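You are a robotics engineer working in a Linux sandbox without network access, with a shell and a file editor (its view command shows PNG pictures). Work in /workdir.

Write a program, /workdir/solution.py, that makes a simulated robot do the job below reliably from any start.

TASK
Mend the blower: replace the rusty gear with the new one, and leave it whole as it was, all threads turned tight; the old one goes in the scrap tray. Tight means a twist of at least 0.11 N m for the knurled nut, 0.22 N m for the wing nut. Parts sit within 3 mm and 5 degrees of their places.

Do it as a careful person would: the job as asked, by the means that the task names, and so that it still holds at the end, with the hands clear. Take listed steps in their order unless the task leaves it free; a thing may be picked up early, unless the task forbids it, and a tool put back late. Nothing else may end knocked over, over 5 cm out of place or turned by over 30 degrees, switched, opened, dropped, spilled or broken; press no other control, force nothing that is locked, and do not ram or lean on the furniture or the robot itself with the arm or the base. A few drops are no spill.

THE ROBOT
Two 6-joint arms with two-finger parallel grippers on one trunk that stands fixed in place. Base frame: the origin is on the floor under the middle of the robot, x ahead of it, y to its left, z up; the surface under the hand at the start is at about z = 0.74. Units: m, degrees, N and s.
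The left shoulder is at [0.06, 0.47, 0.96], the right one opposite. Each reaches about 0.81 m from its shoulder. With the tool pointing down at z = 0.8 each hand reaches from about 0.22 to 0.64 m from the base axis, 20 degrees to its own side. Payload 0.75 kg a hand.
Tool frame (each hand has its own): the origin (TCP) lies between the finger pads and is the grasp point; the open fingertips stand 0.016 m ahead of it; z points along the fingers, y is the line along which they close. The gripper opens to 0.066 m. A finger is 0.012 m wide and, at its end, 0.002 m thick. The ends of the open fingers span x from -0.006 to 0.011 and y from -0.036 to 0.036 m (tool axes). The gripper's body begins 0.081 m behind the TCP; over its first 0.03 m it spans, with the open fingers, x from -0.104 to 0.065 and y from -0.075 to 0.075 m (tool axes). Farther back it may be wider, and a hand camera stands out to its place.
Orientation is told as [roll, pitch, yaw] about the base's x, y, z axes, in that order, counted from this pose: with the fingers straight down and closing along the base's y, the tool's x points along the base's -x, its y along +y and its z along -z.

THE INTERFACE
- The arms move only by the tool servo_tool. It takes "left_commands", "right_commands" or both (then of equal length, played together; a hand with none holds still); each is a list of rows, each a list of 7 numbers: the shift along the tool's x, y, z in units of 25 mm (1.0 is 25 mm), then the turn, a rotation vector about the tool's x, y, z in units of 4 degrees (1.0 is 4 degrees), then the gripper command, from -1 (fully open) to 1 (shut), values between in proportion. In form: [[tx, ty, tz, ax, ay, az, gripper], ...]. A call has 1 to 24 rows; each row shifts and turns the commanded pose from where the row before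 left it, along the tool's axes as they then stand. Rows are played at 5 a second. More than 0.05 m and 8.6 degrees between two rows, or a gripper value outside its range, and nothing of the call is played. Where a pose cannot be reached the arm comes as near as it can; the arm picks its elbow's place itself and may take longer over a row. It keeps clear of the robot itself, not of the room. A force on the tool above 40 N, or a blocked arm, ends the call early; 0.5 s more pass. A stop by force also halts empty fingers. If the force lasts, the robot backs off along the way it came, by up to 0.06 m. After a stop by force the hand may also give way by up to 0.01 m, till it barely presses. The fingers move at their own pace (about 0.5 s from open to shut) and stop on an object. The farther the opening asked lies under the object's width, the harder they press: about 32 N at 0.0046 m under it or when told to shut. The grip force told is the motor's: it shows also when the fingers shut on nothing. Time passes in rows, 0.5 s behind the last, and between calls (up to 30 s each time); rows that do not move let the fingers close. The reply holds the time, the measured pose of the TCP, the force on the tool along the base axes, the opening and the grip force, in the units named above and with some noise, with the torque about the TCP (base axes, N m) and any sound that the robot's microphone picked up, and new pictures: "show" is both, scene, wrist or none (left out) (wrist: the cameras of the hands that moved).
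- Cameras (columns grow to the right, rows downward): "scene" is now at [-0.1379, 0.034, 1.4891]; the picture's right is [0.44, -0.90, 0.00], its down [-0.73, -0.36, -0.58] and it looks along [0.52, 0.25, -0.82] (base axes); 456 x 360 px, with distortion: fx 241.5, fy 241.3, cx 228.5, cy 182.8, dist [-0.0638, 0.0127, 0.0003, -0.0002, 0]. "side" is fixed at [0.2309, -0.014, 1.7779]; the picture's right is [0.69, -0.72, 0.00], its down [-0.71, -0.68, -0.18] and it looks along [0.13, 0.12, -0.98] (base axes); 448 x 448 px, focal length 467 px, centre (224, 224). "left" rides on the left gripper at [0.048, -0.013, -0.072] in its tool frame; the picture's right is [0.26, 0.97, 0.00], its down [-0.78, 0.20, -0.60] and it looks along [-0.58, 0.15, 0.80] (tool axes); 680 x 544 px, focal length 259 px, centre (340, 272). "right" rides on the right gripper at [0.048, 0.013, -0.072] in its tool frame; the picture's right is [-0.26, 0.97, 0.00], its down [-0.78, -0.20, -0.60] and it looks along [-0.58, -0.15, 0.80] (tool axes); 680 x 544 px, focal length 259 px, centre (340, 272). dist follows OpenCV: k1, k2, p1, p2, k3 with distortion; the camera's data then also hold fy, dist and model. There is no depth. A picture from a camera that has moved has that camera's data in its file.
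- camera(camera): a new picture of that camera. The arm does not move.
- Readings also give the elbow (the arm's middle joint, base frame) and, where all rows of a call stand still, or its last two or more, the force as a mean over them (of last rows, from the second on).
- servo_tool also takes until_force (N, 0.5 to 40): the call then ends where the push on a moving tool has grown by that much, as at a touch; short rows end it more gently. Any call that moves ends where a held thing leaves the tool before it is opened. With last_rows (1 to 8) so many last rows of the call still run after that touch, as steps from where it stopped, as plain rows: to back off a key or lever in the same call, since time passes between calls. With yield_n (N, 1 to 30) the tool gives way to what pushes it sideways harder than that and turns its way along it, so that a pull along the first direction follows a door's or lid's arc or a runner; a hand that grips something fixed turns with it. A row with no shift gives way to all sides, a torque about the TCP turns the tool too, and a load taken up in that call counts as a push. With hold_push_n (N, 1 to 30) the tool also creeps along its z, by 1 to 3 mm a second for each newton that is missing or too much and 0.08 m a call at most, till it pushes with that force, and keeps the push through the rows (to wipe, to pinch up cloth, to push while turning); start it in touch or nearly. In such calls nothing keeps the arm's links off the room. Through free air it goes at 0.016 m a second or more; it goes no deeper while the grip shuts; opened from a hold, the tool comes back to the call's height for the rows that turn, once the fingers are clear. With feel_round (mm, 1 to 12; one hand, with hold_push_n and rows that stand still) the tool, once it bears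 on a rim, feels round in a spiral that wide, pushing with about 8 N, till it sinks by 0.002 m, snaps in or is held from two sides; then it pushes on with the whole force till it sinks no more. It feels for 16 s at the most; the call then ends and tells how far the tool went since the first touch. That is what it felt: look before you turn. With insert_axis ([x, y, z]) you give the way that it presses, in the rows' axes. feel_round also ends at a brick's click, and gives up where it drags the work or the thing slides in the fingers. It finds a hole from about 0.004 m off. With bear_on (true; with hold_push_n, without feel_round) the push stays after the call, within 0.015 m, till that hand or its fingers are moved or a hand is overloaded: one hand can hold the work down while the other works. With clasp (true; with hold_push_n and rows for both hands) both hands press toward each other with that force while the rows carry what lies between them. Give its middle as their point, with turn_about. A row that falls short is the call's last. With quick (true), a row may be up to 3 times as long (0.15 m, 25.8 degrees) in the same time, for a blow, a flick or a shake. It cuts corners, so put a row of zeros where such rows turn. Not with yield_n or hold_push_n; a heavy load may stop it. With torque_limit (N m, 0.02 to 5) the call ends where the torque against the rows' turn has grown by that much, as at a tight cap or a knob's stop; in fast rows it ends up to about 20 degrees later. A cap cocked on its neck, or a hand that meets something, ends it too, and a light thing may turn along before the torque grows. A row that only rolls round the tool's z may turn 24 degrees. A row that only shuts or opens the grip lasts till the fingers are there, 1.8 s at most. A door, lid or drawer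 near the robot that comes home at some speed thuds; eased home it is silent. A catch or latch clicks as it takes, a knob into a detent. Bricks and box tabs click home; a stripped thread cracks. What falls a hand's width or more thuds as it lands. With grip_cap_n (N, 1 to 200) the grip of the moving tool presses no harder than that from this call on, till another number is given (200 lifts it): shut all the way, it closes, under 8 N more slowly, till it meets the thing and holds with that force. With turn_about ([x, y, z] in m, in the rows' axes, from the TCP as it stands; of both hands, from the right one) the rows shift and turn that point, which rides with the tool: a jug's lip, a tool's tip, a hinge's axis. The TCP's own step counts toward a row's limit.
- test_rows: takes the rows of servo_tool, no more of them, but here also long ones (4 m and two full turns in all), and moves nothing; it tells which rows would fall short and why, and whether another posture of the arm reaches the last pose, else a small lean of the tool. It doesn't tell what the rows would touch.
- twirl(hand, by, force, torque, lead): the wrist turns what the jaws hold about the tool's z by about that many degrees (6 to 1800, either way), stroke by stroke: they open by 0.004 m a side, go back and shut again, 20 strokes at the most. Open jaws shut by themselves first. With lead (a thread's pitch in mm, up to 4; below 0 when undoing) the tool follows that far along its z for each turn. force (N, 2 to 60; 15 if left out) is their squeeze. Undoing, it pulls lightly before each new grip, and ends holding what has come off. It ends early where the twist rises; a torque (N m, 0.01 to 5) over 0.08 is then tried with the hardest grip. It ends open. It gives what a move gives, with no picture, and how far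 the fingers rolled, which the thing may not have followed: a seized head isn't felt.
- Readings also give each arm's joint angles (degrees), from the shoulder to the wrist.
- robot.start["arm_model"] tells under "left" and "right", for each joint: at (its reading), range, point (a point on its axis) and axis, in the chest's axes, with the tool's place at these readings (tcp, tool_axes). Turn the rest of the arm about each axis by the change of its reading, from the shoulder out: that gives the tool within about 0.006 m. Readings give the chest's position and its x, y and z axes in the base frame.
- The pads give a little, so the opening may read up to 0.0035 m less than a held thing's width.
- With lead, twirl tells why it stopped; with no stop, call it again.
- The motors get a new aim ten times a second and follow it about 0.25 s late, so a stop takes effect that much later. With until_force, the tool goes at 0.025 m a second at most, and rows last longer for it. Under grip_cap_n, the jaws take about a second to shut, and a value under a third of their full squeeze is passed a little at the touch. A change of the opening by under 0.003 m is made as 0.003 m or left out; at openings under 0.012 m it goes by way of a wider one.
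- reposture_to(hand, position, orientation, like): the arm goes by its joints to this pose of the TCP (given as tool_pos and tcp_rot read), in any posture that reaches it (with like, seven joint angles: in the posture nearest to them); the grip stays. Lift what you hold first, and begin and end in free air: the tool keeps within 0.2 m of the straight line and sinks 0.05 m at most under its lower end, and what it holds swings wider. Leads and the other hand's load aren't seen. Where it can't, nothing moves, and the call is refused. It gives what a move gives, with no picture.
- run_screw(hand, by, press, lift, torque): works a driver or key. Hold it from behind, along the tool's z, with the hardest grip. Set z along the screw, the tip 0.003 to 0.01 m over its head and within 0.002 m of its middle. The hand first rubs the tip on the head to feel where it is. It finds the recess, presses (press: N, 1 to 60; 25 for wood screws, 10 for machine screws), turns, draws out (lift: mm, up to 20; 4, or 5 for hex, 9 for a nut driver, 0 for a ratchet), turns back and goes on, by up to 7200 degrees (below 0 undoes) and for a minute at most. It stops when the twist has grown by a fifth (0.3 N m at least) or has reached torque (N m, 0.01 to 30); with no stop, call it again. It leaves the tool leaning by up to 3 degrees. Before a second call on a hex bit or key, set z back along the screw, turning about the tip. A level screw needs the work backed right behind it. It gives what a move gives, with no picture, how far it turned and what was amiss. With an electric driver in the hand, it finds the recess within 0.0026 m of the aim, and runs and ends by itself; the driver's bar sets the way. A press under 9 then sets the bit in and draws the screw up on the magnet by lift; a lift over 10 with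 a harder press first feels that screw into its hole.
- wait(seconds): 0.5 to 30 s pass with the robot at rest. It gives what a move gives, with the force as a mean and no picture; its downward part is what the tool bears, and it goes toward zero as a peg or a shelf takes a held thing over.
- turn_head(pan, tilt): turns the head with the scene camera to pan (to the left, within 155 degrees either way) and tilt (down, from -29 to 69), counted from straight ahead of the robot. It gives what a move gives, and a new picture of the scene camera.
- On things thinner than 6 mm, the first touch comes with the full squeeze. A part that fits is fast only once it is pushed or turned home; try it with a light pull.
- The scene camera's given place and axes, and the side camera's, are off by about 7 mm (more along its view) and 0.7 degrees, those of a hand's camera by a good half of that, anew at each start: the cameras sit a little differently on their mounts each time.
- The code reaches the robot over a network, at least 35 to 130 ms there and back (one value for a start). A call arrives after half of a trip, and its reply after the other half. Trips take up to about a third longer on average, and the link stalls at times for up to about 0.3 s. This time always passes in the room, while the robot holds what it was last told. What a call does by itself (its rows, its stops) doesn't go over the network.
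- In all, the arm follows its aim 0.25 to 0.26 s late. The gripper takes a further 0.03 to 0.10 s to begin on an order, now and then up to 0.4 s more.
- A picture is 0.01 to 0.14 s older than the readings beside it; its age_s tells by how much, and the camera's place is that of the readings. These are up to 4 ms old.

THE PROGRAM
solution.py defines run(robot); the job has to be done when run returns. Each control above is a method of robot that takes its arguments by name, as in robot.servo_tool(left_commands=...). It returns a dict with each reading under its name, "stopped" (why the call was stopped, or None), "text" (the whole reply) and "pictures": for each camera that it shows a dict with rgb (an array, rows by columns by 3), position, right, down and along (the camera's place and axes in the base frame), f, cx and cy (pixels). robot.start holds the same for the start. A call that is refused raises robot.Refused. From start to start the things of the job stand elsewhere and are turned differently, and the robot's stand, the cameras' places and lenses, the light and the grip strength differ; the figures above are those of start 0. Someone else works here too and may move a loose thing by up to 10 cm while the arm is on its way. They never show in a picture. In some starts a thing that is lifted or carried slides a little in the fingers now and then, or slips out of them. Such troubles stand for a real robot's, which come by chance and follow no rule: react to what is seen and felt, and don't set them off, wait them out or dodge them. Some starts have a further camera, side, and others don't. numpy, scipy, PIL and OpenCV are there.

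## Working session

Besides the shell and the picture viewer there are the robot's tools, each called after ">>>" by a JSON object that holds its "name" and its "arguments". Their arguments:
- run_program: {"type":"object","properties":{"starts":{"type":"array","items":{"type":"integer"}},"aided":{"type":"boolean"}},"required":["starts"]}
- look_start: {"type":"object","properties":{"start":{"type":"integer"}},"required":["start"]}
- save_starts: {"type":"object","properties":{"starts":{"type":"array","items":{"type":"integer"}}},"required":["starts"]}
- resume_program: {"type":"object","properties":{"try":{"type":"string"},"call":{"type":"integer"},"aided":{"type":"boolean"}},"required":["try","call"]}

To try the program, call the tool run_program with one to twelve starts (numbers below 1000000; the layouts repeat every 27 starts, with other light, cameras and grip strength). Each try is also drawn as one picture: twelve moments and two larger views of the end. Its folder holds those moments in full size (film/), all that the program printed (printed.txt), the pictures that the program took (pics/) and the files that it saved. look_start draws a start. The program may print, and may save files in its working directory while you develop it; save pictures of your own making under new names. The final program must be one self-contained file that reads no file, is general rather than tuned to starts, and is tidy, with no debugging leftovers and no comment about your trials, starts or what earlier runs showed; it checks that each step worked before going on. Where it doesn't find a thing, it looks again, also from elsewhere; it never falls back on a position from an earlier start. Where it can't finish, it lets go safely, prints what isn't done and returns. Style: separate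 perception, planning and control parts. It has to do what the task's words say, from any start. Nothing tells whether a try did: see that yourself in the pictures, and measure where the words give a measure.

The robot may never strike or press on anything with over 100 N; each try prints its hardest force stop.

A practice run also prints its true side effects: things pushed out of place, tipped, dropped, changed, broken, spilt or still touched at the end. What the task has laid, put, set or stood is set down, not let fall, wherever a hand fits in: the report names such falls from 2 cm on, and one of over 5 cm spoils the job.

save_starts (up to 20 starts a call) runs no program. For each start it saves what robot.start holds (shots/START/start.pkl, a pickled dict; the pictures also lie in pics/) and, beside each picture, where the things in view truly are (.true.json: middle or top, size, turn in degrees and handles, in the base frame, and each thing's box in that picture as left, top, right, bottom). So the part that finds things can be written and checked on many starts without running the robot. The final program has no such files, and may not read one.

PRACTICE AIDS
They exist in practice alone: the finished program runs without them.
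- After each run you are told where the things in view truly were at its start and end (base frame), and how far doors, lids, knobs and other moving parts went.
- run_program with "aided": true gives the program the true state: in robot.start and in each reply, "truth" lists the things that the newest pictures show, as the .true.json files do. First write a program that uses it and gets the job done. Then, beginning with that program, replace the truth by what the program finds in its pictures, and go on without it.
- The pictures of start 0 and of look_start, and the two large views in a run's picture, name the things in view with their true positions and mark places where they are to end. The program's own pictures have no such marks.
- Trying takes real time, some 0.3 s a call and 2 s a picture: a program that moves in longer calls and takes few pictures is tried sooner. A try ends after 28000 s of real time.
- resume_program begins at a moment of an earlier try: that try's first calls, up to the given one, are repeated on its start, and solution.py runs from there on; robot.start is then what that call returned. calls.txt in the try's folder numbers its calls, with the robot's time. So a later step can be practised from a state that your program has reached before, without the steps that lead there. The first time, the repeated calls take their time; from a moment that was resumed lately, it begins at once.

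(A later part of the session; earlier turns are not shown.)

```bash
cd /workdir; cat dev/geo.py dev/kin.py dev/base.py dev/e4.py; cat out/summ.txt
```

```text
G=dict(top=50,rt=95,rb=100,zb=46,rf=106,zf0=20,zf1=26,zf2=28,rbolt=86,hexr=4.7,hbolt=2.5,boltph=22.5,lx0=-35,lx1=35,ly0=-68,ly1=-44,lz=50.3,
 xa=-86,xb=70,xpost=-40.5,xfan=38,xg=0,rpil=8,bx0=-100,bx1=84,bw=19,bz0=86,bz1=94,rh=4.2,
 wr0=9.5,wr1=8,wh=12,wrh=4.5,kr=15,kz0=135,kz1=147,kr1=14,kz2=148,krn=10,rsh=11,rfan=11,zfan0=52,zfan1=61)
def finger_shape(sign):
    s=Shape()
    m=np.array([1,sign,1])
    s.solid(np.array([[4.7,0,16],[-4.7,0,16],[4.7,1.5,16],[-4.7,1.5,16],[14.8,6,-38],[-26,7.5,-55],[14.6,24.2,-35],[-20,26,-50]])*m,'finger')
    s.solid(np.array([[14.8,6,-38],[14.6,26,-35],[19.5,6,-46],[19.5,26.5,-46],[20,6.5,-54],[20,26.5,-54],[16,6.4,-60],[16,26.5,-60],[-25,7.5,-58],[-25,26,-58],[16,6.4,-80],[16,26.5,-80],[-22,7.5,-80],[-22,26,-80]])*m,'finger')
    return s
FING={s:finger_shape(s) for s in(-1,1)}
def fingers(cam_in_tool,opening):
    t=inverse(cam_in_tool); return [(FING[s],t@pose((0,s*opening/2,0))) for s in(-1,1)]
def assembled(G):
    g=type('g',(),G); s=Shape()
    s.lathe([(g.rb,0),(g.rb,g.zf0),(g.rf,g.zf0),(g.rf,g.zf1),(g.rb,g.zf1+0.0),(g.rb,g.zb),(g.rt,g.top)],'green')
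    for c in ring(g.rbolt,8,start=g.boltph): s.prism(ring(g.hexr,6,c,30),g.top,g.top+g.hbolt,'bolt')
    s.prism(rectangle(g.lx0,g.lx1,g.ly0,g.ly1),g.lz-.3,g.lz,'label')
    s.solid([(x,60+a,26+b) for x in(40,146) for a,b in ring(27,12)],'finger')
    for x in(g.xa,g.xb):
        s.lathe([(g.rpil,g.top),(g.rpil,g.bz0)],'iron',(x,0))
        s.lathe([(g.wr0,g.bz1),(g.wr1,g.bz1+g.wh)],'steel',(x,0)); s.hole(g.wrh,g.bz1+g.wh,(x,0))
        for k in(-1,1): s.prism(rectangle(x+k*7,x+k*22,-2,2),96,118,'finger',False)
    s.prism(rectangle(g.bx0,g.bx1,-g.bw,g.bw),g.bz0,g.bz1,'green')
    for x in(g.xg,g.xfan): s.hole(g.rh,g.bz1,(x,0))
    s.lathe([(g.rsh,70),(g.rsh,118)],'iron',(g.xpost,0))
    s.lathe([(g.krn,131),(g.krn,g.kz0),(g.kr,g.kz0),(g.kr,g.kz1),(g.kr1,g.kz2)],'brass',(g.xpost,0))
    s.lathe([(30,62),(30,70)],'finger',(g.xpost,0),False)
    s.lathe([(27,52),(27,61)],'finger',(0,0),False)
    s.lathe([(14,52),(14,62)],'finger',(g.xfan,0),False)
    s.prism(rectangle(g.xpost-17,g.xpost+17,-17,17),116,130,'finger',False)
    s.prism(rectangle(g.xpost-9,g.xpost+9,-90,0),114,128,'finger',False)
    s.lathe([(13,120),(13,178)],'finger',(g.xpost,-78),False)
    return s
import numpy as np
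from scipy.spatial.transform import Rotation as Rot
R0=np.diag([-1.,1.,-1.])
def rpy2R(rpy): return Rot.from_euler('xyz',rpy,degrees=True).as_matrix()@R0
def R2rpy(R): return Rot.from_matrix(R@R0).as_euler('xyz',degrees=True)
IDX=[0,1,3,4,5,6]
class Kin:
    def __init__(s,start,side):
        m=start['arm_model'][side]; s.c=np.array(start['chest position'])
        s.at=np.array(m['at'])[IDX]; s.pt=np.array(m['point'])[IDX]+s.c; ax=np.array(m['axis'])[IDX]
        s.ax=ax/np.linalg.norm(ax,axis=1)[:,None]
        s.tcp=np.array(m['tcp'])+s.c; s.R=Rot.from_matrix(np.array(m['tool_axes']).T).as_matrix()
    def fk(s,q,jac=False):
        R=np.eye(3);t=np.zeros(3);A=[];P=[]
        for a,p,d in zip(s.ax,s.pt,np.radians(np.asarray(q)-s.at)):
            A.append(R@a);P.append(R@p+t)
            Q=Rot.from_rotvec(a*d).as_matrix()
            t=t+R@(p-Q@p);R=R@Q
        pos=R@s.tcp+t
        if not jac: return pos,R@s.R
        A=np.array(A);P=np.array(P)
        return pos,R@s.R,np.vstack([np.cross(A,pos-P).T,A.T])
    def ik(s,p,R,q):
        q=np.array(q,float)
        for i in range(30):
            a,B,J=s.fk(q,True)
            e=np.r_[p-a,Rot.from_matrix(R@B.T).as_rotvec()]
            d=np.degrees(np.linalg.solve(J.T@J+1e-7*np.eye(6),J.T@e)); q+=d*min(1,20/max(1e-9,np.abs(d).max()))
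            if np.abs(d).max()<1e-4: break
        return q
import pickle, math
def Rz(a): return Rot.from_euler('z',a,degrees=True).as_matrix()
LOG=[]; TRACE=[]
def reach_ok(side,p,R,m=0.600):
    w=np.array(p)-R[:,2]*0.2-np.array([0.06,0.47 if side=='left' else -0.47,0.96])
    d=np.linalg.norm(w)
    if d>m: return False
    el=np.degrees(np.arcsin(w[2]/d)+np.arccos(d/0.6058))
    return el>11
class Arm:
    def __init__(s,robot,side):
        s.robot=robot; s.side=side; s.grip=-1; s.take(robot.start); s.cp=s.p.copy(); s.cR=s.R.copy()
    def take(s,r):
        s.r=r
        s.p=np.array(r[s.side+'_tool_pos']); s.R=rpy2R(r[s.side+'_tcp_rot'])
        if hasattr(s,'cp'):
            r['cmd']=(s.side,s.cp.copy(),s.cR.copy())
            TRACE.append({k:v for k,v in r.items() if k not in('pictures','truth')})
        if r.get('pictures'): LOG.append(r)
        return r
    def rows(s,p,R,step=0.04,astep=8,grip=None):
        p0,R0_=s.cp,s.cR
        if grip is not None: s.grip=grip
        rv=Rot.from_matrix(R0_.T@R).as_rotvec()
        n=int(max(1,math.ceil(np.linalg.norm(p-p0)/step),math.ceil(np.degrees(np.linalg.norm(rv))/astep)))
        out=[];Rc=R0_
        for i in range(n):
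            out.append(list(Rc.T@(p-p0)/n/0.025)+list(np.degrees(rv)/n/4)+[s.grip])
            Rc=Rc@Rot.from_rotvec(rv/n).as_matrix()
        s.cp=p.copy(); s.cR=R.copy()
        return [[float(x) for x in r] for r in out]
    def still(s,n): return [[0,0,0,0,0,0,s.grip]]*n
    def play(s,rows,**kw):
        for i in range(0,len(rows),24):
            k=dict(kw)
            if i+24<len(rows): k.pop('show',None)
            r=s.take(s.robot.servo_tool(**{s.side+'_commands':rows[i:i+24]},**k))
        if 'reach' in r['text'] or r['stopped']:
            print('!!',r['stopped'],[l for l in r['text'].split('\n') if 'reach' in l]); s.cp=s.p.copy(); s.cR=s.R.copy()
        return r
    def go(s,p,rpy,step=0.04,grip=None,hold=0,quiet=False,**kw):
        R=rpy2R(rpy) if np.ndim(rpy)==1 else rpy
        if not reach_ok(s.side,p,R): print('skip',p,rpy); return None
        r=s.play(s.rows(np.array(p,float),R,step,grip=grip)+s.still(hold),**kw)
        if not quiet: print('go',np.round(p,4),np.round(R2rpy(R),1),'err',np.round((s.p-p)*1000,1),r[s.side+'_tcp_rot'],'F',r[s.side+'_wrist_force'],r['stopped'],'t',r['time_s'])
        return r
    def pic(s):
        return s.take(s.robot.camera(camera=s.side))
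def thing(r,name): return [t for t in r['truth'] if t['name']==name]
def dump(): pickle.dump(LOG,open('log.pkl','wb')); pickle.dump(TRACE,open('trace.pkl','wb'))
def run(robot):
    L=Arm(robot,'left'); K=Kin(robot.start,'left')
    def q(): return K.ik(L.p,L.R,np.array(L.r['left_joint angles'])[IDX])
    def rep(tag):
        qm=q(); qc=K.ik(L.cp,L.cR,qm)
        print('%-10s'%tag,'cmd-meas',np.round(qc-qm,2),'err',np.round((L.p-L.cp)*1000,1),'F',L.r.get('left_mean force'),L.r['left_wrist_torque'],L.r['time_s'])
    def qrows(qs):
        out=[]
        for x in qs:
            p,R=K.fk(x); out+=L.rows(p,R)
        return out
    for P in ([0.42,0.12,0.97],[0.35,0.4,0.85]):
        L.go(P,[0,0,0],hold=2,quiet=True); rep('go')
        for i in range(2): L.play(L.still(3)); rep('still')
        q0=K.ik(L.cp,L.cR,q())
        for s in (1,-1):
            L.play(qrows([q0+s*np.ones(6)*1.5*k/4 for k in range(1,5)])+L.still(2)); rep('all%+d'%s)
            L.play(L.still(3)); rep('still')
        for amp in (1.0,1.5):
            for s in (1,-1):
                L.play(qrows([q0+s*1.5*np.ones(6)])+L.still(2))
                seq=[]
                for a in (-1,0.8,-0.6,0.45,-0.3,0.2,-0.1,0): seq+= [q0+s*a*amp*np.ones(6)]*2
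                L.play(qrows(seq)+L.still(2)); rep('dither%.1f'%amp)
        for k in range(1,9):
            L.play(qrows([q0+0.15*k*np.ones(6)])+L.still(1)); print(k*0.15,np.round(q()-q0,2))
        for k in range(7,-6,-1):
            L.play(qrows([q0+0.15*k*np.ones(6)])+L.still(1)); print(round(k*0.15,2),np.round(q()-q0,2))
        L.go([0.38,0.3,1.0],[0,0,0],quiet=True)
    L.go([0.35,0.42,0.80],[0,0,0],grip=1,hold=3,quiet=True)
    for z in np.arange(0.77,0.725,-0.004):
        L.go([0.35,0.42,z],[0,0,0],hold=2,quiet=True); rep('%.3f %.1f'%(z,L.p[2]*1000))
    L.go([0.35,0.42,0.85],[0,0,0],hold=2,quiet=True)
    dump()
0 ['scene', 'right', 'left', 'side'] [0.3883, 0.3558, 1.1029] [0.2898, -0.0118, 1.0656] [26.2, 54.8]
     blower housing (0.465, 0.196, 0.81) [0.252, 0.212, 0.14] -62.0 0 [0.74, 0.88]
     crank (0.404, 0.231, 0.886) [0.106, 0.032, 0.058] -152.0 3 [0.855, 0.917]
     crank wheel (0.437, 0.249, 0.836) [0.059, 0.059, 0.068] -62.0 0 [0.802, 0.87]
     gear bridge (0.452, 0.221, 0.83) [0.184, 0.038, 0.008] -62.0 0 [0.826, 0.834]
     knurled nut (0.437, 0.249, 0.879) [0.03, 0.03, 0.017] -62.0 0 [0.871, 0.888]
     new gear (0.31, 0.41, 0.757) [0.053, 0.053, 0.033] -65.0 0 [0.74, 0.773]
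     rusty gear (0.456, 0.213, 0.808) [0.053, 0.053, 0.033] -62.0 0 [0.792, 0.825]
     scrap tray (0.334, -0.068, 0.754) [0.14, 0.1, 0.028] -80.0 0 [0.74, 0.768]
     wing nut (0.416, 0.29, 0.846) [0.044, 0.019, 0.024] -62.0 0 [0.834, 0.858]
     wing nut (0.489, 0.152, 0.846) [0.044, 0.019, 0.024] -62.0 0 [0.834, 0.858]
1 ['scene', 'right', 'left', 'side'] [0.3532, 0.2259, 1.0823] [0.3427, -0.0878, 1.0067] [9.0, 44.6]
     blower housing (0.413, 0.098, 0.81) [0.252, 0.212, 0.14] -98.0 0 [0.74, 0.88]
     crank (0.383, 0.162, 0.886) [0.106, 0.032, 0.058] 172.0 3 [0.855, 0.917]
     crank wheel (0.421, 0.157, 0.836) [0.059, 0.059, 0.068] -98.0 0 [0.802, 0.87]
     gear bridge (0.417, 0.125, 0.83) [0.184, 0.038, 0.008] -98.0 0 [0.826, 0.834]
     knurled nut (0.421, 0.157, 0.879) [0.03, 0.03, 0.017] -98.0 0 [0.871, 0.888]
     new gear (0.458, 0.306, 0.757) [0.053, 0.053, 0.033] 156.0 0 [0.74, 0.773]
     rusty gear (0.415, 0.117, 0.808) [0.053, 0.053, 0.033] -98.0 0 [0.792, 0.825]
     scrap tray (0.433, -0.192, 0.754) [0.14, 0.1, 0.028] -66.0 0 [0.74, 0.768]
     wing nut (0.405, 0.048, 0.846) [0.044, 0.019, 0.024] -98.0 0 [0.834, 0.858]
     wing nut (0.428, 0.203, 0.846) [0.044, 0.019, 0.024] -98.0 0 [0.834, 0.858]
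2 ['scene', 'right', 'left', 'side'] [0.3522, 0.226, 1.0496] [0.3404, -0.096, 1.0071] [-3.6, 60.7]
     blower housing (0.433, 0.096, 0.81) [0.252, 0.212, 0.14] -91.0 0 [0.74, 0.88]
     crank (0.395, 0.156, 0.886) [0.106, 0.032, 0.058] 179.0 3 [0.855, 0.917]
     crank wheel (0.433, 0.156, 0.836) [0.059, 0.059, 0.068] -91.0 0 [0.802, 0.87]
     gear bridge (0.433, 0.124, 0.83) [0.184, 0.038, 0.008] -91.0 0 [0.826, 0.834]
     knurled nut (0.433, 0.156, 0.879) [0.03, 0.03, 0.017] -91.0 0 [0.871, 0.888]
     new gear (0.287, 0.276, 0.757) [0.053, 0.053, 0.033] -43.0 0 [0.74, 0.773]
     rusty gear (0.433, 0.115, 0.808) [0.053, 0.053, 0.033] -91.0 0 [0.792, 0.825]
     scrap tray (0.359, -0.24, 0.754) [0.14, 0.1, 0.028] -87.0 0 [0.74, 0.768]
     wing nut (0.432, 0.046, 0.846) [0.044, 0.019, 0.024] -91.0 0 [0.834, 0.858]
     wing nut (0.434, 0.202, 0.846) [0.044, 0.019, 0.024] -91.0 0 [0.834, 0.858]
3 ['scene', 'right', 'left', 'side'] [0.2957, 0.1959, 1.0969] [0.282, -0.0681, 1.0579] [11.6, 50.2]
     blower housing (0.407, 0.087, 0.81) [0.252, 0.212, 0.14] -84.0 0 [0.74, 0.88]
     crank (0.363, 0.142, 0.886) [0.106, 0.032, 0.058] -174.0 3 [0.855, 0.917]
     crank wheel (0.401, 0.146, 0.836) [0.059, 0.059, 0.068] -84.0 0 [0.802, 0.87]
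     gear bridge (0.404, 0.115, 0.83) [0.184, 0.038, 0.008] -84.0 0 [0.826, 0.834]
     knurled nut (0.401, 0.146, 0.879) [0.03, 0.03, 0.017] -84.0 0 [0.871, 0.888]
     new gear (0.577, 0.101, 0.757) [0.053, 0.053, 0.033] 12.0 0 [0.74, 0.773]
     rusty gear (0.405, 0.106, 0.808) [0.053, 0.053, 0.033] -84.0 0 [0.792, 0.825]
     scrap tray (0.363, -0.248, 0.754) [0.14, 0.1, 0.028] -99.0 0 [0.74, 0.768]
     wing nut (0.396, 0.192, 0.846) [0.044, 0.019, 0.024] -84.0 0 [0.834, 0.858]
     wing nut (0.412, 0.037, 0.846) [0.044, 0.019, 0.024] -84.0 0 [0.834, 0.858]
4 ['scene', 'right', 'left', 'side'] [0.3009, 0.1877, 1.0833] [0.286, -0.0468, 1.0442] [-11.5, 53.5]
     blower housing (0.404, 0.052, 0.81) [0.252, 0.212, 0.14] -86.0 0 [0.74, 0.88]
     crank (0.361, 0.11, 0.886) [0.106, 0.032, 0.058] -176.0 3 [0.855, 0.917]
     crank wheel (0.399, 0.112, 0.836) [0.059, 0.059, 0.068] -86.0 0 [0.802, 0.87]
     gear bridge (0.402, 0.08, 0.83) [0.184, 0.038, 0.008] -86.0 0 [0.826, 0.834]
     knurled nut (0.399, 0.112, 0.879) [0.03, 0.03, 0.017] -86.0 0 [0.871, 0.888]
     new gear (0.505, 0.27, 0.757) [0.053, 0.053, 0.033] -135.0 0 [0.74, 0.773]
     rusty gear (0.402, 0.072, 0.808) [0.053, 0.053, 0.033] -86.0 0 [0.792, 0.825]
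     scrap tray (0.409, -0.175, 0.754) [0.14, 0.1, 0.028] -80.0 0 [0.74, 0.768]
     wing nut (0.396, 0.158, 0.846) [0.044, 0.019, 0.024] -86.0 0 [0.834, 0.858]
     wing nut (0.407, 0.003, 0.846) [0.044, 0.019, 0.024] -86.0 0 [0.834, 0.858]
5 ['scene', 'right', 'left', 'side'] [0.4346, 0.3427, 1.0534] [0.3404, -0.0956, 1.0072] [-5.2, 56.6]
     blower housing (0.458, 0.094, 0.81) [0.252, 0.212, 0.14] -86.0 0 [0.74, 0.88]
     blower leaflet (0.739, 0.205, 0.873) [0.42, 0.193, 0.265] -105.0 0 [0.74, 1.005]
     crank (0.416, 0.151, 0.886) [0.106, 0.032, 0.058] -176.0 3 [0.855, 0.917]
     crank wheel (0.454, 0.154, 0.836) [0.059, 0.059, 0.068] -86.0 0 [0.802, 0.87]
     gear bridge (0.456, 0.122, 0.83) [0.184, 0.038, 0.008] -86.0 0 [0.826, 0.834]
     knurled nut (0.454, 0.154, 0.879) [0.03, 0.03, 0.017] -86.0 0 [0.871, 0.888]
     new gear (0.49, 0.281, 0.757) [0.053, 0.053, 0.033] 122.0 0 [0.74, 0.773]
     rusty gear (0.457, 0.113, 0.808) [0.053, 0.053, 0.033] -86.0 0 [0.792, 0.825]
     scrap tray (0.524, -0.208, 0.754) [0.14, 0.1, 0.028] -116.0 0 [0.74, 0.768]
     wing nut (0.451, 0.2, 0.846) [0.044, 0.019, 0.024] -86.0 0 [0.834, 0.858]
     wing nut (0.461, 0.044, 0.846) [0.044, 0.019, 0.024] -86.0 0 [0.834, 0.858]
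6 ['scene', 'right', 'left', 'side'] [0.2702, 0.3695, 1.1337] [0.29, -0.0055, 1.0614] [15.1, 60.4]
     blower housing (0.356, 0.198, 0.81) [0.252, 0.212, 0.14] -135.0 0 [0.74, 0.88]
     crank (0.371, 0.267, 0.886) [0.106, 0.032, 0.058] 135.0 3 [0.855, 0.917]
     crank wheel (0.398, 0.241, 0.836) [0.059, 0.059, 0.068] -135.0 0 [0.802, 0.87]
     gear bridge (0.376, 0.218, 0.83) [0.184, 0.038, 0.008] -135.0 0 [0.826, 0.834]
     knurled nut (0.398, 0.241, 0.879) [0.03, 0.03, 0.017] -135.0 0 [0.871, 0.888]
     new gear (0.407, 0.453, 0.757) [0.053, 0.053, 0.033] -46.0 0 [0.74, 0.773]
     rusty gear (0.37, 0.212, 0.808) [0.053, 0.053, 0.033] -135.0 0 [0.792, 0.825]
     scrap tray (0.33, -0.084, 0.754) [0.14, 0.1, 0.028] -65.0 0 [0.74, 0.768]
     wing nut (0.321, 0.162, 0.846) [0.044, 0.019, 0.024] -135.0 0 [0.834, 0.858]
     wing nut (0.431, 0.273, 0.846) [0.044, 0.019, 0.024] -135.0 0 [0.834, 0.858]
7 ['scene', 'right', 'left', 'side'] [0.3202, 0.1524, 1.0664] [0.3369, -0.1087, 1.0076] [13.3, 41.4]
     blower housing (0.44, 0.034, 0.81) [0.252, 0.212, 0.14] -95.0 0 [0.74, 0.88]
     blower leaflet (0.708, 0.156, 0.873) [0.42, 0.193, 0.265] -81.0 0 [0.74, 1.005]
     crank (0.408, 0.098, 0.886) [0.106, 0.032, 0.058] 175.0 3 [0.855, 0.917]
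     crank wheel (0.445, 0.094, 0.836) [0.059, 0.059, 0.068] -95.0 0 [0.802, 0.87]
     gear bridge (0.443, 0.062, 0.83) [0.184, 0.038, 0.008] -95.0 0 [0.826, 0.834]
     knurled nut (0.445, 0.094, 0.879) [0.03, 0.03, 0.017] -95.0 0 [0.871, 0.888]
     new gear (0.49, 0.247, 0.757) [0.053, 0.053, 0.033] -107.0 0 [0.74, 0.773]
< truncated lines 234-270 >
... 'right', 'left', 'side'] [0.3853, 0.2814, 1.0752] [0.2895, -0.005, 1.0173] [15.8, 50.2]
     blower housing (0.419, 0.138, 0.81) [0.252, 0.212, 0.14] -39.0 0 [0.74, 0.88]
     crank (0.349, 0.146, 0.886) [0.106, 0.032, 0.058] -129.0 3 [0.855, 0.917]
     crank wheel (0.373, 0.175, 0.836) [0.059, 0.059, 0.068] -39.0 0 [0.802, 0.87]
     gear bridge (0.397, 0.155, 0.83) [0.184, 0.038, 0.008] -39.0 0 [0.826, 0.834]
     knurled nut (0.373, 0.175, 0.879) [0.03, 0.03, 0.017] -39.0 0 [0.871, 0.888]
     new gear (0.416, 0.411, 0.757) [0.053, 0.053, 0.033] -157.0 0 [0.74, 0.773]
     rusty gear (0.404, 0.15, 0.808) [0.053, 0.053, 0.033] -39.0 0 [0.792, 0.825]
     scrap tray (0.423, -0.139, 0.754) [0.14, 0.1, 0.028] -59.0 0 [0.74, 0.768]
     wing nut (0.337, 0.204, 0.846) [0.044, 0.019, 0.024] -39.0 0 [0.834, 0.858]
     wing nut (0.458, 0.106, 0.846) [0.044, 0.019, 0.024] -39.0 0 [0.834, 0.858]
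12 ['scene', 'right', 'left', 'side'] [0.3061, 0.1792, 1.1069] [0.2813, -0.0712, 1.0592] [1.2, 40.3]
     blower housing (0.431, 0.091, 0.81) [0.252, 0.212, 0.14] -92.0 0 [0.74, 0.88]
     crank (0.395, 0.152, 0.886) [0.106, 0.032, 0.058] 178.0 3 [0.855, 0.917]
     crank wheel (0.433, 0.151, 0.836) [0.059, 0.059, 0.068] -92.0 0 [0.802, 0.87]
     gear bridge (0.432, 0.119, 0.83) [0.184, 0.038, 0.008] -92.0 0 [0.826, 0.834]
     knurled nut (0.433, 0.151, 0.879) [0.03, 0.03, 0.017] -92.0 0 [0.871, 0.888]
     new gear (0.344, 0.308, 0.757) [0.053, 0.053, 0.033] 155.0 0 [0.74, 0.773]
     rusty gear (0.432, 0.11, 0.808) [0.053, 0.053, 0.033] -92.0 0 [0.792, 0.825]
     scrap tray (0.428, -0.215, 0.754) [0.14, 0.1, 0.028] -115.0 0 [0.74, 0.768]
     wing nut (0.429, 0.041, 0.846) [0.044, 0.019, 0.024] -92.0 0 [0.834, 0.858]
     wing nut (0.435, 0.197, 0.846) [0.044, 0.019, 0.024] -92.0 0 [0.834, 0.858]
13 ['scene', 'right', 'left', 'side'] [0.3226, 0.1471, 1.0449] [0.3474, -0.0686, 1.0393] [7.4, 44.1]
     blower housing (0.387, 0.048, 0.81) [0.252, 0.212, 0.14] -123.0 0 [0.74, 0.88]
     blower leaflet (0.722, -0.047, 0.873) [0.42, 0.193, 0.265] -87.0 0 [0.74, 1.005]
     crank (0.387, 0.119, 0.886) [0.106, 0.032, 0.058] 147.0 3 [0.855, 0.917]
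     crank wheel (0.419, 0.098, 0.836) [0.059, 0.059, 0.068] -123.0 0 [0.802, 0.87]
     gear bridge (0.402, 0.071, 0.83) [0.184, 0.038, 0.008] -123.0 0 [0.826, 0.834]
     knurled nut (0.419, 0.098, 0.879) [0.03, 0.03, 0.017] -123.0 0 [0.871, 0.888]
     new gear (0.417, 0.334, 0.757) [0.053, 0.053, 0.033] -32.0 0 [0.74, 0.773]
     rusty gear (0.397, 0.064, 0.808) [0.053, 0.053, 0.033] -123.0 0 [0.792, 0.825]
     scrap tray (0.388, -0.219, 0.754) [0.14, 0.1, 0.028] -96.0 0 [0.74, 0.768]
     wing nut (0.36, 0.006, 0.846) [0.044, 0.019, 0.024] -123.0 0 [0.834, 0.858]
     wing nut (0.444, 0.137, 0.846) [0.044, 0.019, 0.024] -123.0 0 [0.834, 0.858]
14 ['scene', 'right', 'left', 'side'] [0.3008, 0.1878, 1.0808] [0.286, -0.0467, 1.0452] [9.0, 53.5]
     blower housing (0.379, 0.092, 0.81) [0.252, 0.212, 0.14] -108.0 0 [0.74, 0.88]
     blower leaflet (0.648, 0.221, 0.873) [0.42, 0.193, 0.265] -94.0 0 [0.74, 1.005]
     crank (0.361, 0.161, 0.886) [0.106, 0.032, 0.058] 162.0 3 [0.855, 0.917]
     crank wheel (0.397, 0.149, 0.836) [0.059, 0.059, 0.068] -108.0 0 [0.802, 0.87]
     gear bridge (0.387, 0.119, 0.83) [0.184, 0.038, 0.008] -108.0 0 [0.826, 0.834]
     knurled nut (0.397, 0.149, 0.879) [0.03, 0.03, 0.017] -108.0 0 [0.871, 0.888]
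     new gear (0.304, 0.327, 0.757) [0.053, 0.053, 0.033] -175.0 0 [0.74, 0.773]
     rusty gear (0.385, 0.111, 0.808) [0.053, 0.053, 0.033] -108.0 0 [0.792, 0.825]
     scrap tray (0.4, -0.247, 0.754) [0.14, 0.1, 0.028] -116.0 0 [0.74, 0.768]
     wing nut (0.363, 0.045, 0.846) [0.044, 0.019, 0.024] -108.0 0 [0.834, 0.858]
     wing nut (0.412, 0.193, 0.846) [0.044, 0.019, 0.024] -108.0 0 [0.834, 0.858]
15 ['scene', 'right', 'left', 'side'] [0.4259, 0.3815, 1.0556] [0.2898, -0.0174, 1.0773] [14.9, 59.0]
     blower housing (0.407, 0.135, 0.81) [0.252, 0.212, 0.14] -137.0 0 [0.74, 0.88]
     blower leaflet (0.764, 0.248, 0.873) [0.42, 0.193, 0.265] -86.0 0 [0.74, 1.005]
     crank (0.425, 0.204, 0.886) [0.106, 0.032, 0.058] 133.0 3 [0.855, 0.917]
     crank wheel (0.451, 0.176, 0.836) [0.059, 0.059, 0.068] -137.0 0 [0.802, 0.87]
     gear bridge (0.427, 0.154, 0.83) [0.184, 0.038, 0.008] -137.0 0 [0.826, 0.834]
     knurled nut (0.451, 0.176, 0.879) [0.03, 0.03, 0.017] -137.0 0 [0.871, 0.888]
     new gear (0.319, 0.451, 0.757) [0.053, 0.053, 0.033] 25.0 0 [0.74, 0.773]
     rusty gear (0.421, 0.148, 0.808) [0.053, 0.053, 0.033] -137.0 0 [0.792, 0.825]
     scrap tray (0.311, -0.13, 0.754) [0.14, 0.1, 0.028] -95.0 0 [0.74, 0.768]
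     wing nut (0.371, 0.101, 0.846) [0.044, 0.019, 0.024] -137.0 0 [0.834, 0.858]
     wing nut (0.484, 0.208, 0.846) [0.044, 0.019, 0.024] -137.0 0 [0.834, 0.858]
16 ['scene', 'right', 'left', 'side'] [0.2584, 0.1326, 1.1182] [0.2656, -0.1165, 1.0673] [1.1, 58.5]
     blower housing (0.367, 0.015, 0.81) [0.252, 0.212, 0.14] -109.0 0 [0.74, 0.88]
     crank (0.351, 0.084, 0.886) [0.106, 0.032, 0.058] 161.0 3 [0.855, 0.917]
     crank wheel (0.387, 0.072, 0.836) [0.059, 0.059, 0.068] -109.0 0 [0.802, 0.87]
     gear bridge (0.377, 0.042, 0.83) [0.184, 0.038, 0.008] -109.0 0 [0.826, 0.834]
     knurled nut (0.387, 0.072, 0.879) [0.03, 0.03, 0.017] -109.0 0 [0.871, 0.888]
     new gear (0.394, 0.238, 0.757) [0.053, 0.053, 0.033] -130.0 0 [0.74, 0.773]
     rusty gear (0.374, 0.034, 0.808) [0.053, 0.053, 0.033] -109.0 0 [0.792, 0.825]
     scrap tray (0.371, -0.244, 0.754) [0.14, 0.1, 0.028] -74.0 0 [0.74, 0.768]
     wing nut (0.351, -0.032, 0.846) [0.044, 0.019, 0.024] -109.0 0 [0.834, 0.858]
     wing nut (0.402, 0.115, 0.846) [0.044, 0.019, 0.024] -109.0 0 [0.834, 0.858]
17 ['scene', 'right', 'left', 'side'] [0.3841, 0.4461, 1.0505] [0.3957, -0.4709, 1.0369] [11.3, 48.2]
     blower housing (0.386, 0.233, 0.81) [0.252, 0.212, 0.14] -125.0 0 [0.74, 0.88]
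     crank (0.389, 0.304, 0.886) [0.106, 0.032, 0.058] 145.0 3 [0.855, 0.917]
     crank wheel (0.42, 0.282, 0.836) [0.059, 0.059, 0.068] -125.0 0 [0.802, 0.87]
     gear bridge (0.402, 0.256, 0.83) [0.184, 0.038, 0.008] -125.0 0 [0.826, 0.834]
     knurled nut (0.42, 0.282, 0.879) [0.03, 0.03, 0.017] -125.0 0 [0.871, 0.888]
     new gear (0.42, 0.531, 0.757) [0.053, 0.053, 0.033] 38.0 0 [0.74, 0.773]
     rusty gear (0.397, 0.249, 0.808) [0.053, 0.053, 0.033] -125.0 0 [0.792, 0.825]
     wing nut (0.358, 0.192, 0.846) [0.044, 0.019, 0.024] -125.0 0 [0.834, 0.858]
     wing nut (0.447, 0.32, 0.846) [0.044, 0.019, 0.024] -125.0 0 [0.834, 0.858]
18 ['scene', 'right', 'left', 'side'] [0.406, 0.4383, 1.0424] [0.3536, -0.0174, 1.0174] [19.2, 54.1]
     blower housing (0.468, 0.163, 0.81) [0.252, 0.212, 0.14] -59.0 0 [0.74, 0.88]
     crank (0.405, 0.195, 0.886) [0.106, 0.032, 0.058] -149.0 3 [0.855, 0.917]
     crank wheel (0.437, 0.215, 0.836) [0.059, 0.059, 0.068] -59.0 0 [0.802, 0.87]
     gear bridge (0.454, 0.187, 0.83) [0.184, 0.038, 0.008] -59.0 0 [0.826, 0.834]
     knurled nut (0.437, 0.215, 0.879) [0.03, 0.03, 0.017] -59.0 0 [0.871, 0.888]
     new gear (0.354, 0.397, 0.757) [0.053, 0.053, 0.033] -22.0 0 [0.74, 0.773]
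     rusty gear (0.458, 0.18, 0.808) [0.053, 0.053, 0.033] -59.0 0 [0.792, 0.825]
     scrap tray (0.336, -0.171, 0.754) [0.14, 0.1, 0.028] -125.0 0 [0.74, 0.768]
     wing nut (0.414, 0.254, 0.846) [0.044, 0.019, 0.024] -59.0 0 [0.834, 0.858]
     wing nut (0.493, 0.12, 0.846) [0.044, 0.019, 0.024] -59.0 0 [0.834, 0.858]
19 ['scene', 'right', 'left', 'side'] [0.2892, 0.2044, 1.128] [0.2837, -0.0616, 1.0783] [1.7, 49.1]
     blower housing (0.426, 0.062, 0.81) [0.252, 0.212, 0.14] -76.0 0 [0.74, 0.88]
     crank (0.374, 0.11, 0.886) [0.106, 0.032, 0.058] -166.0 3 [0.855, 0.917]
     crank wheel (0.411, 0.12, 0.836) [0.059, 0.059, 0.068] -76.0 0 [0.802, 0.87]
     gear bridge (0.419, 0.089, 0.83) [0.184, 0.038, 0.008] -76.0 0 [0.826, 0.834]
     knurled nut (0.411, 0.12, 0.879) [0.03, 0.03, 0.017] -76.0 0 [0.871, 0.888]
     new gear (0.286, 0.335, 0.757) [0.053, 0.053, 0.033] 74.0 0 [0.74, 0.773]
     rusty gear (0.421, 0.08, 0.808) [0.053, 0.053, 0.033] -76.0 0 [0.792, 0.825]
     scrap tray (0.368, -0.252, 0.754) [0.14, 0.1, 0.028] -124.0 0 [0.74, 0.768]
     wing nut (0.4, 0.164, 0.846) [0.044, 0.019, 0.024] -76.0 0 [0.834, 0.858]
     wing nut (0.439, 0.013, 0.846) [0.044, 0.019, 0.024] -76.0 0 [0.834, 0.858]
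20 ['scene', 'right', 'left', 'side'] [0.2905, 0.2037, 1.1032] [0.2812, -0.0703, 1.0706] [-3.6, 53.8]
     blower housing (0.439, 0.092, 0.81) [0.252, 0.212, 0.14] -52.0 0 [0.74, 0.88]
     crank (0.372, 0.116, 0.886) [0.106, 0.032, 0.058] -142.0 3 [0.855, 0.917]
     crank wheel (0.402, 0.14, 0.836) [0.059, 0.059, 0.068] -52.0 0 [0.802, 0.87]
     gear bridge (0.422, 0.114, 0.83) [0.184, 0.038, 0.008] -52.0 0 [0.826, 0.834]
     knurled nut (0.402, 0.14, 0.879) [0.03, 0.03, 0.017] -52.0 0 [0.871, 0.888]
     new gear (0.414, 0.331, 0.757) [0.053, 0.053, 0.033] -109.0 0 [0.74, 0.773]
     rusty gear (0.427, 0.108, 0.808) [0.053, 0.053, 0.033] -52.0 0 [0.792, 0.825]
     scrap tray (0.393, -0.2, 0.754) [0.14, 0.1, 0.028] -127.0 0 [0.74, 0.768]
     wing nut (0.374, 0.176, 0.846) [0.044, 0.019, 0.024] -52.0 0 [0.834, 0.858]
     wing nut (0.47, 0.053, 0.846) [0.044, 0.019, 0.024] -52.0 0 [0.834, 0.858]
21 ['scene', 'right', 'left', 'side'] [0.3626, 0.3034, 1.1016] [0.2848, -0.0551, 1.0499] [-8.5, 58.3]
     blower housing (0.425, 0.1, 0.81) [0.252, 0.212, 0.14] -103.0 0 [0.74, 0.88]
     crank (0.402, 0.167, 0.886) [0.106, 0.032, 0.058] 167.0 3 [0.855, 0.917]
     crank wheel (0.439, 0.158, 0.836) [0.059, 0.059, 0.068] -103.0 0 [0.802, 0.87]
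     gear bridge (0.431, 0.127, 0.83) [0.184, 0.038, 0.008] -103.0 0 [0.826, 0.834]
     knurled nut (0.439, 0.158, 0.879) [0.03, 0.03, 0.017] -103.0 0 [0.871, 0.888]
     new gear (0.417, 0.307, 0.757) [0.053, 0.053, 0.033] -177.0 0 [0.74, 0.773]
     rusty gear (0.429, 0.119, 0.808) [0.053, 0.053, 0.033] -103.0 0 [0.792, 0.825]
     scrap tray (0.364, -0.233, 0.754) [0.14, 0.1, 0.028] -69.0 0 [0.74, 0.768]
     wing nut (0.413, 0.051, 0.846) [0.044, 0.019, 0.024] -103.0 0 [0.834, 0.858]
     wing nut (0.449, 0.203, 0.846) [0.044, 0.019, 0.024] -103.0 0 [0.834, 0.858]
22 ['scene', 'right', 'left', 'side'] [0.3201, 0.1529, 1.0667] [0.2747, -0.0933, 1.1029] [10.7, 54.2]
     blower housing (0.418, 0.053, 0.81) [0.252, 0.212, 0.14] -111.0 0 [0.74, 0.88]
     blower leaflet (0.692, 0.174, 0.873) [0.42, 0.193, 0.265] -93.0 0 [0.74, 1.005]
     crank (0.404, 0.123, 0.886) [0.106, 0.032, 0.058] 159.0 3 [0.855, 0.917]
     crank wheel (0.44, 0.11, 0.836) [0.059, 0.059, 0.068] -111.0 0 [0.802, 0.87]
     gear bridge (0.428, 0.08, 0.83) [0.184, 0.038, 0.008] -111.0 0 [0.826, 0.834]
     knurled nut (0.44, 0.11, 0.879) [0.03, 0.03, 0.017] -111.0 0 [0.871, 0.888]
     new gear (0.466, 0.341, 0.757) [0.053, 0.053, 0.033] 54.0 0 [0.74, 0.773]
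     rusty gear (0.425, 0.072, 0.808) [0.053, 0.053, 0.033] -111.0 0 [0.792, 0.825]
     wing nut (0.401, 0.007, 0.846) [0.044, 0.019, 0.024] -111.0 0 [0.834, 0.858]
     wing nut (0.456, 0.153, 0.846) [0.044, 0.019, 0.024] -111.0 0 [0.834, 0.858]
23 ['scene', 'right', 'left', 'side'] [0.3073, 0.2843, 1.1597] [0.2896, -0.016, 1.0643] [7.0, 47.0]
     blower housing (0.376, 0.163, 0.81) [0.252, 0.212, 0.14] -112.0 0 [0.74, 0.88]
     crank (0.362, 0.232, 0.886) [0.106, 0.032, 0.058] 158.0 3 [0.855, 0.917]
     crank wheel (0.398, 0.218, 0.836) [0.059, 0.059, 0.068] -112.0 0 [0.802, 0.87]
     gear bridge (0.386, 0.189, 0.83) [0.184, 0.038, 0.008] -112.0 0 [0.826, 0.834]
     knurled nut (0.398, 0.218, 0.879) [0.03, 0.03, 0.017] -112.0 0 [0.871, 0.888]
     new gear (0.282, 0.413, 0.757) [0.053, 0.053, 0.033] -76.0 0 [0.74, 0.773]
     rusty gear (0.383, 0.181, 0.808) [0.053, 0.053, 0.033] -112.0 0 [0.792, 0.825]
     scrap tray (0.354, -0.097, 0.754) [0.14, 0.1, 0.028] -110.0 0 [0.74, 0.768]
     wing nut (0.357, 0.116, 0.846) [0.044, 0.019, 0.024] -112.0 0 [0.834, 0.858]
     wing nut (0.415, 0.261, 0.846) [0.044, 0.019, 0.024] -112.0 0 [0.834, 0.858]
24 ['scene', 'right', 'left', 'side'] [0.2968, 0.1944, 1.1082] [0.3494, -0.0584, 1.0176] [-2.0, 54.7]
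     blower housing (0.426, 0.074, 0.81) [0.252, 0.212, 0.14] -55.0 0 [0.74, 0.88]
     crank (0.36, 0.102, 0.886) [0.106, 0.032, 0.058] -145.0 3 [0.855, 0.917]
     crank wheel (0.391, 0.124, 0.836) [0.059, 0.059, 0.068] -55.0 0 [0.802, 0.87]
     gear bridge (0.41, 0.097, 0.83) [0.184, 0.038, 0.008] -55.0 0 [0.826, 0.834]
     knurled nut (0.392, 0.124, 0.879) [0.03, 0.03, 0.017] -55.0 0 [0.871, 0.888]
     new gear (0.373, 0.339, 0.757) [0.053, 0.053, 0.033] 177.0 0 [0.74, 0.773]
     rusty gear (0.415, 0.09, 0.808) [0.053, 0.053, 0.033] -55.0 0 [0.792, 0.825]
     scrap tray (0.447, -0.205, 0.754) [0.14, 0.1, 0.028] -83.0 0 [0.74, 0.768]
     wing nut (0.365, 0.161, 0.846) [0.044, 0.019, 0.024] -55.0 0 [0.834, 0.858]
     wing nut (0.455, 0.033, 0.846) [0.044, 0.019, 0.024] -55.0 0 [0.834, 0.858]
25 ['scene', 'right', 'left', 'side'] [0.293, 0.1997, 1.1001] [0.2833, -0.061, 1.0593] [11.7, 49.6]
     blower housing (0.456, 0.097, 0.81) [0.252, 0.212, 0.14] -99.0 0 [0.74, 0.88]
     crank (0.428, 0.162, 0.886) [0.106, 0.032, 0.058] 171.0 3 [0.855, 0.917]
     crank wheel (0.465, 0.156, 0.836) [0.059, 0.059, 0.068] -99.0 0 [0.802, 0.87]
     gear bridge (0.46, 0.124, 0.83) [0.184, 0.038, 0.008] -99.0 0 [0.826, 0.834]
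     knurled nut (0.465, 0.156, 0.879) [0.03, 0.03, 0.017] -99.0 0 [0.871, 0.888]
     new gear (0.533, 0.342, 0.757) [0.053, 0.053, 0.033] -10.0 0 [0.74, 0.773]
     rusty gear (0.459, 0.116, 0.808) [0.053, 0.053, 0.033] -99.0 0 [0.792, 0.825]
     scrap tray (0.409, -0.222, 0.754) [0.14, 0.1, 0.028] -97.0 0 [0.74, 0.768]
     wing nut (0.448, 0.047, 0.846) [0.044, 0.019, 0.024] -99.0 0 [0.834, 0.858]
     wing nut (0.473, 0.201, 0.846) [0.044, 0.019, 0.024] -99.0 0 [0.834, 0.858]
26 ['scene', 'right', 'left', 'side'] [0.3945, 0.2343, 1.0364] [0.3385, -0.1027, 1.0068] [6.6, 58.5]
     blower housing (0.364, 0.016, 0.81) [0.252, 0.212, 0.14] -86.0 0 [0.74, 0.88]
     blower leaflet (0.654, -0.058, 0.873) [0.42, 0.193, 0.265] -78.0 0 [0.74, 1.005]
     crank (0.322, 0.073, 0.886) [0.106, 0.032, 0.058] -176.0 3 [0.855, 0.917]
     crank wheel (0.36, 0.076, 0.836) [0.059, 0.059, 0.068] -86.0 0 [0.802, 0.87]
     gear bridge (0.362, 0.044, 0.83) [0.184, 0.038, 0.008] -86.0 0 [0.826, 0.834]
     knurled nut (0.36, 0.076, 0.879) [0.03, 0.03, 0.017] -86.0 0 [0.871, 0.888]
     new gear (0.505, 0.268, 0.757) [0.053, 0.053, 0.033] 166.0 0 [0.74, 0.773]
     rusty gear (0.362, 0.035, 0.808) [0.053, 0.053, 0.033] -86.0 0 [0.792, 0.825]
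     scrap tray (0.396, -0.236, 0.754) [0.14, 0.1, 0.028] -82.0 0 [0.74, 0.768]
     wing nut (0.357, 0.121, 0.846) [0.044, 0.019, 0.024] -86.0 0 [0.834, 0.858]
     wing nut (0.367, -0.034, 0.846) [0.044, 0.019, 0.024] -86.0 0 [0.834, 0.858]
```

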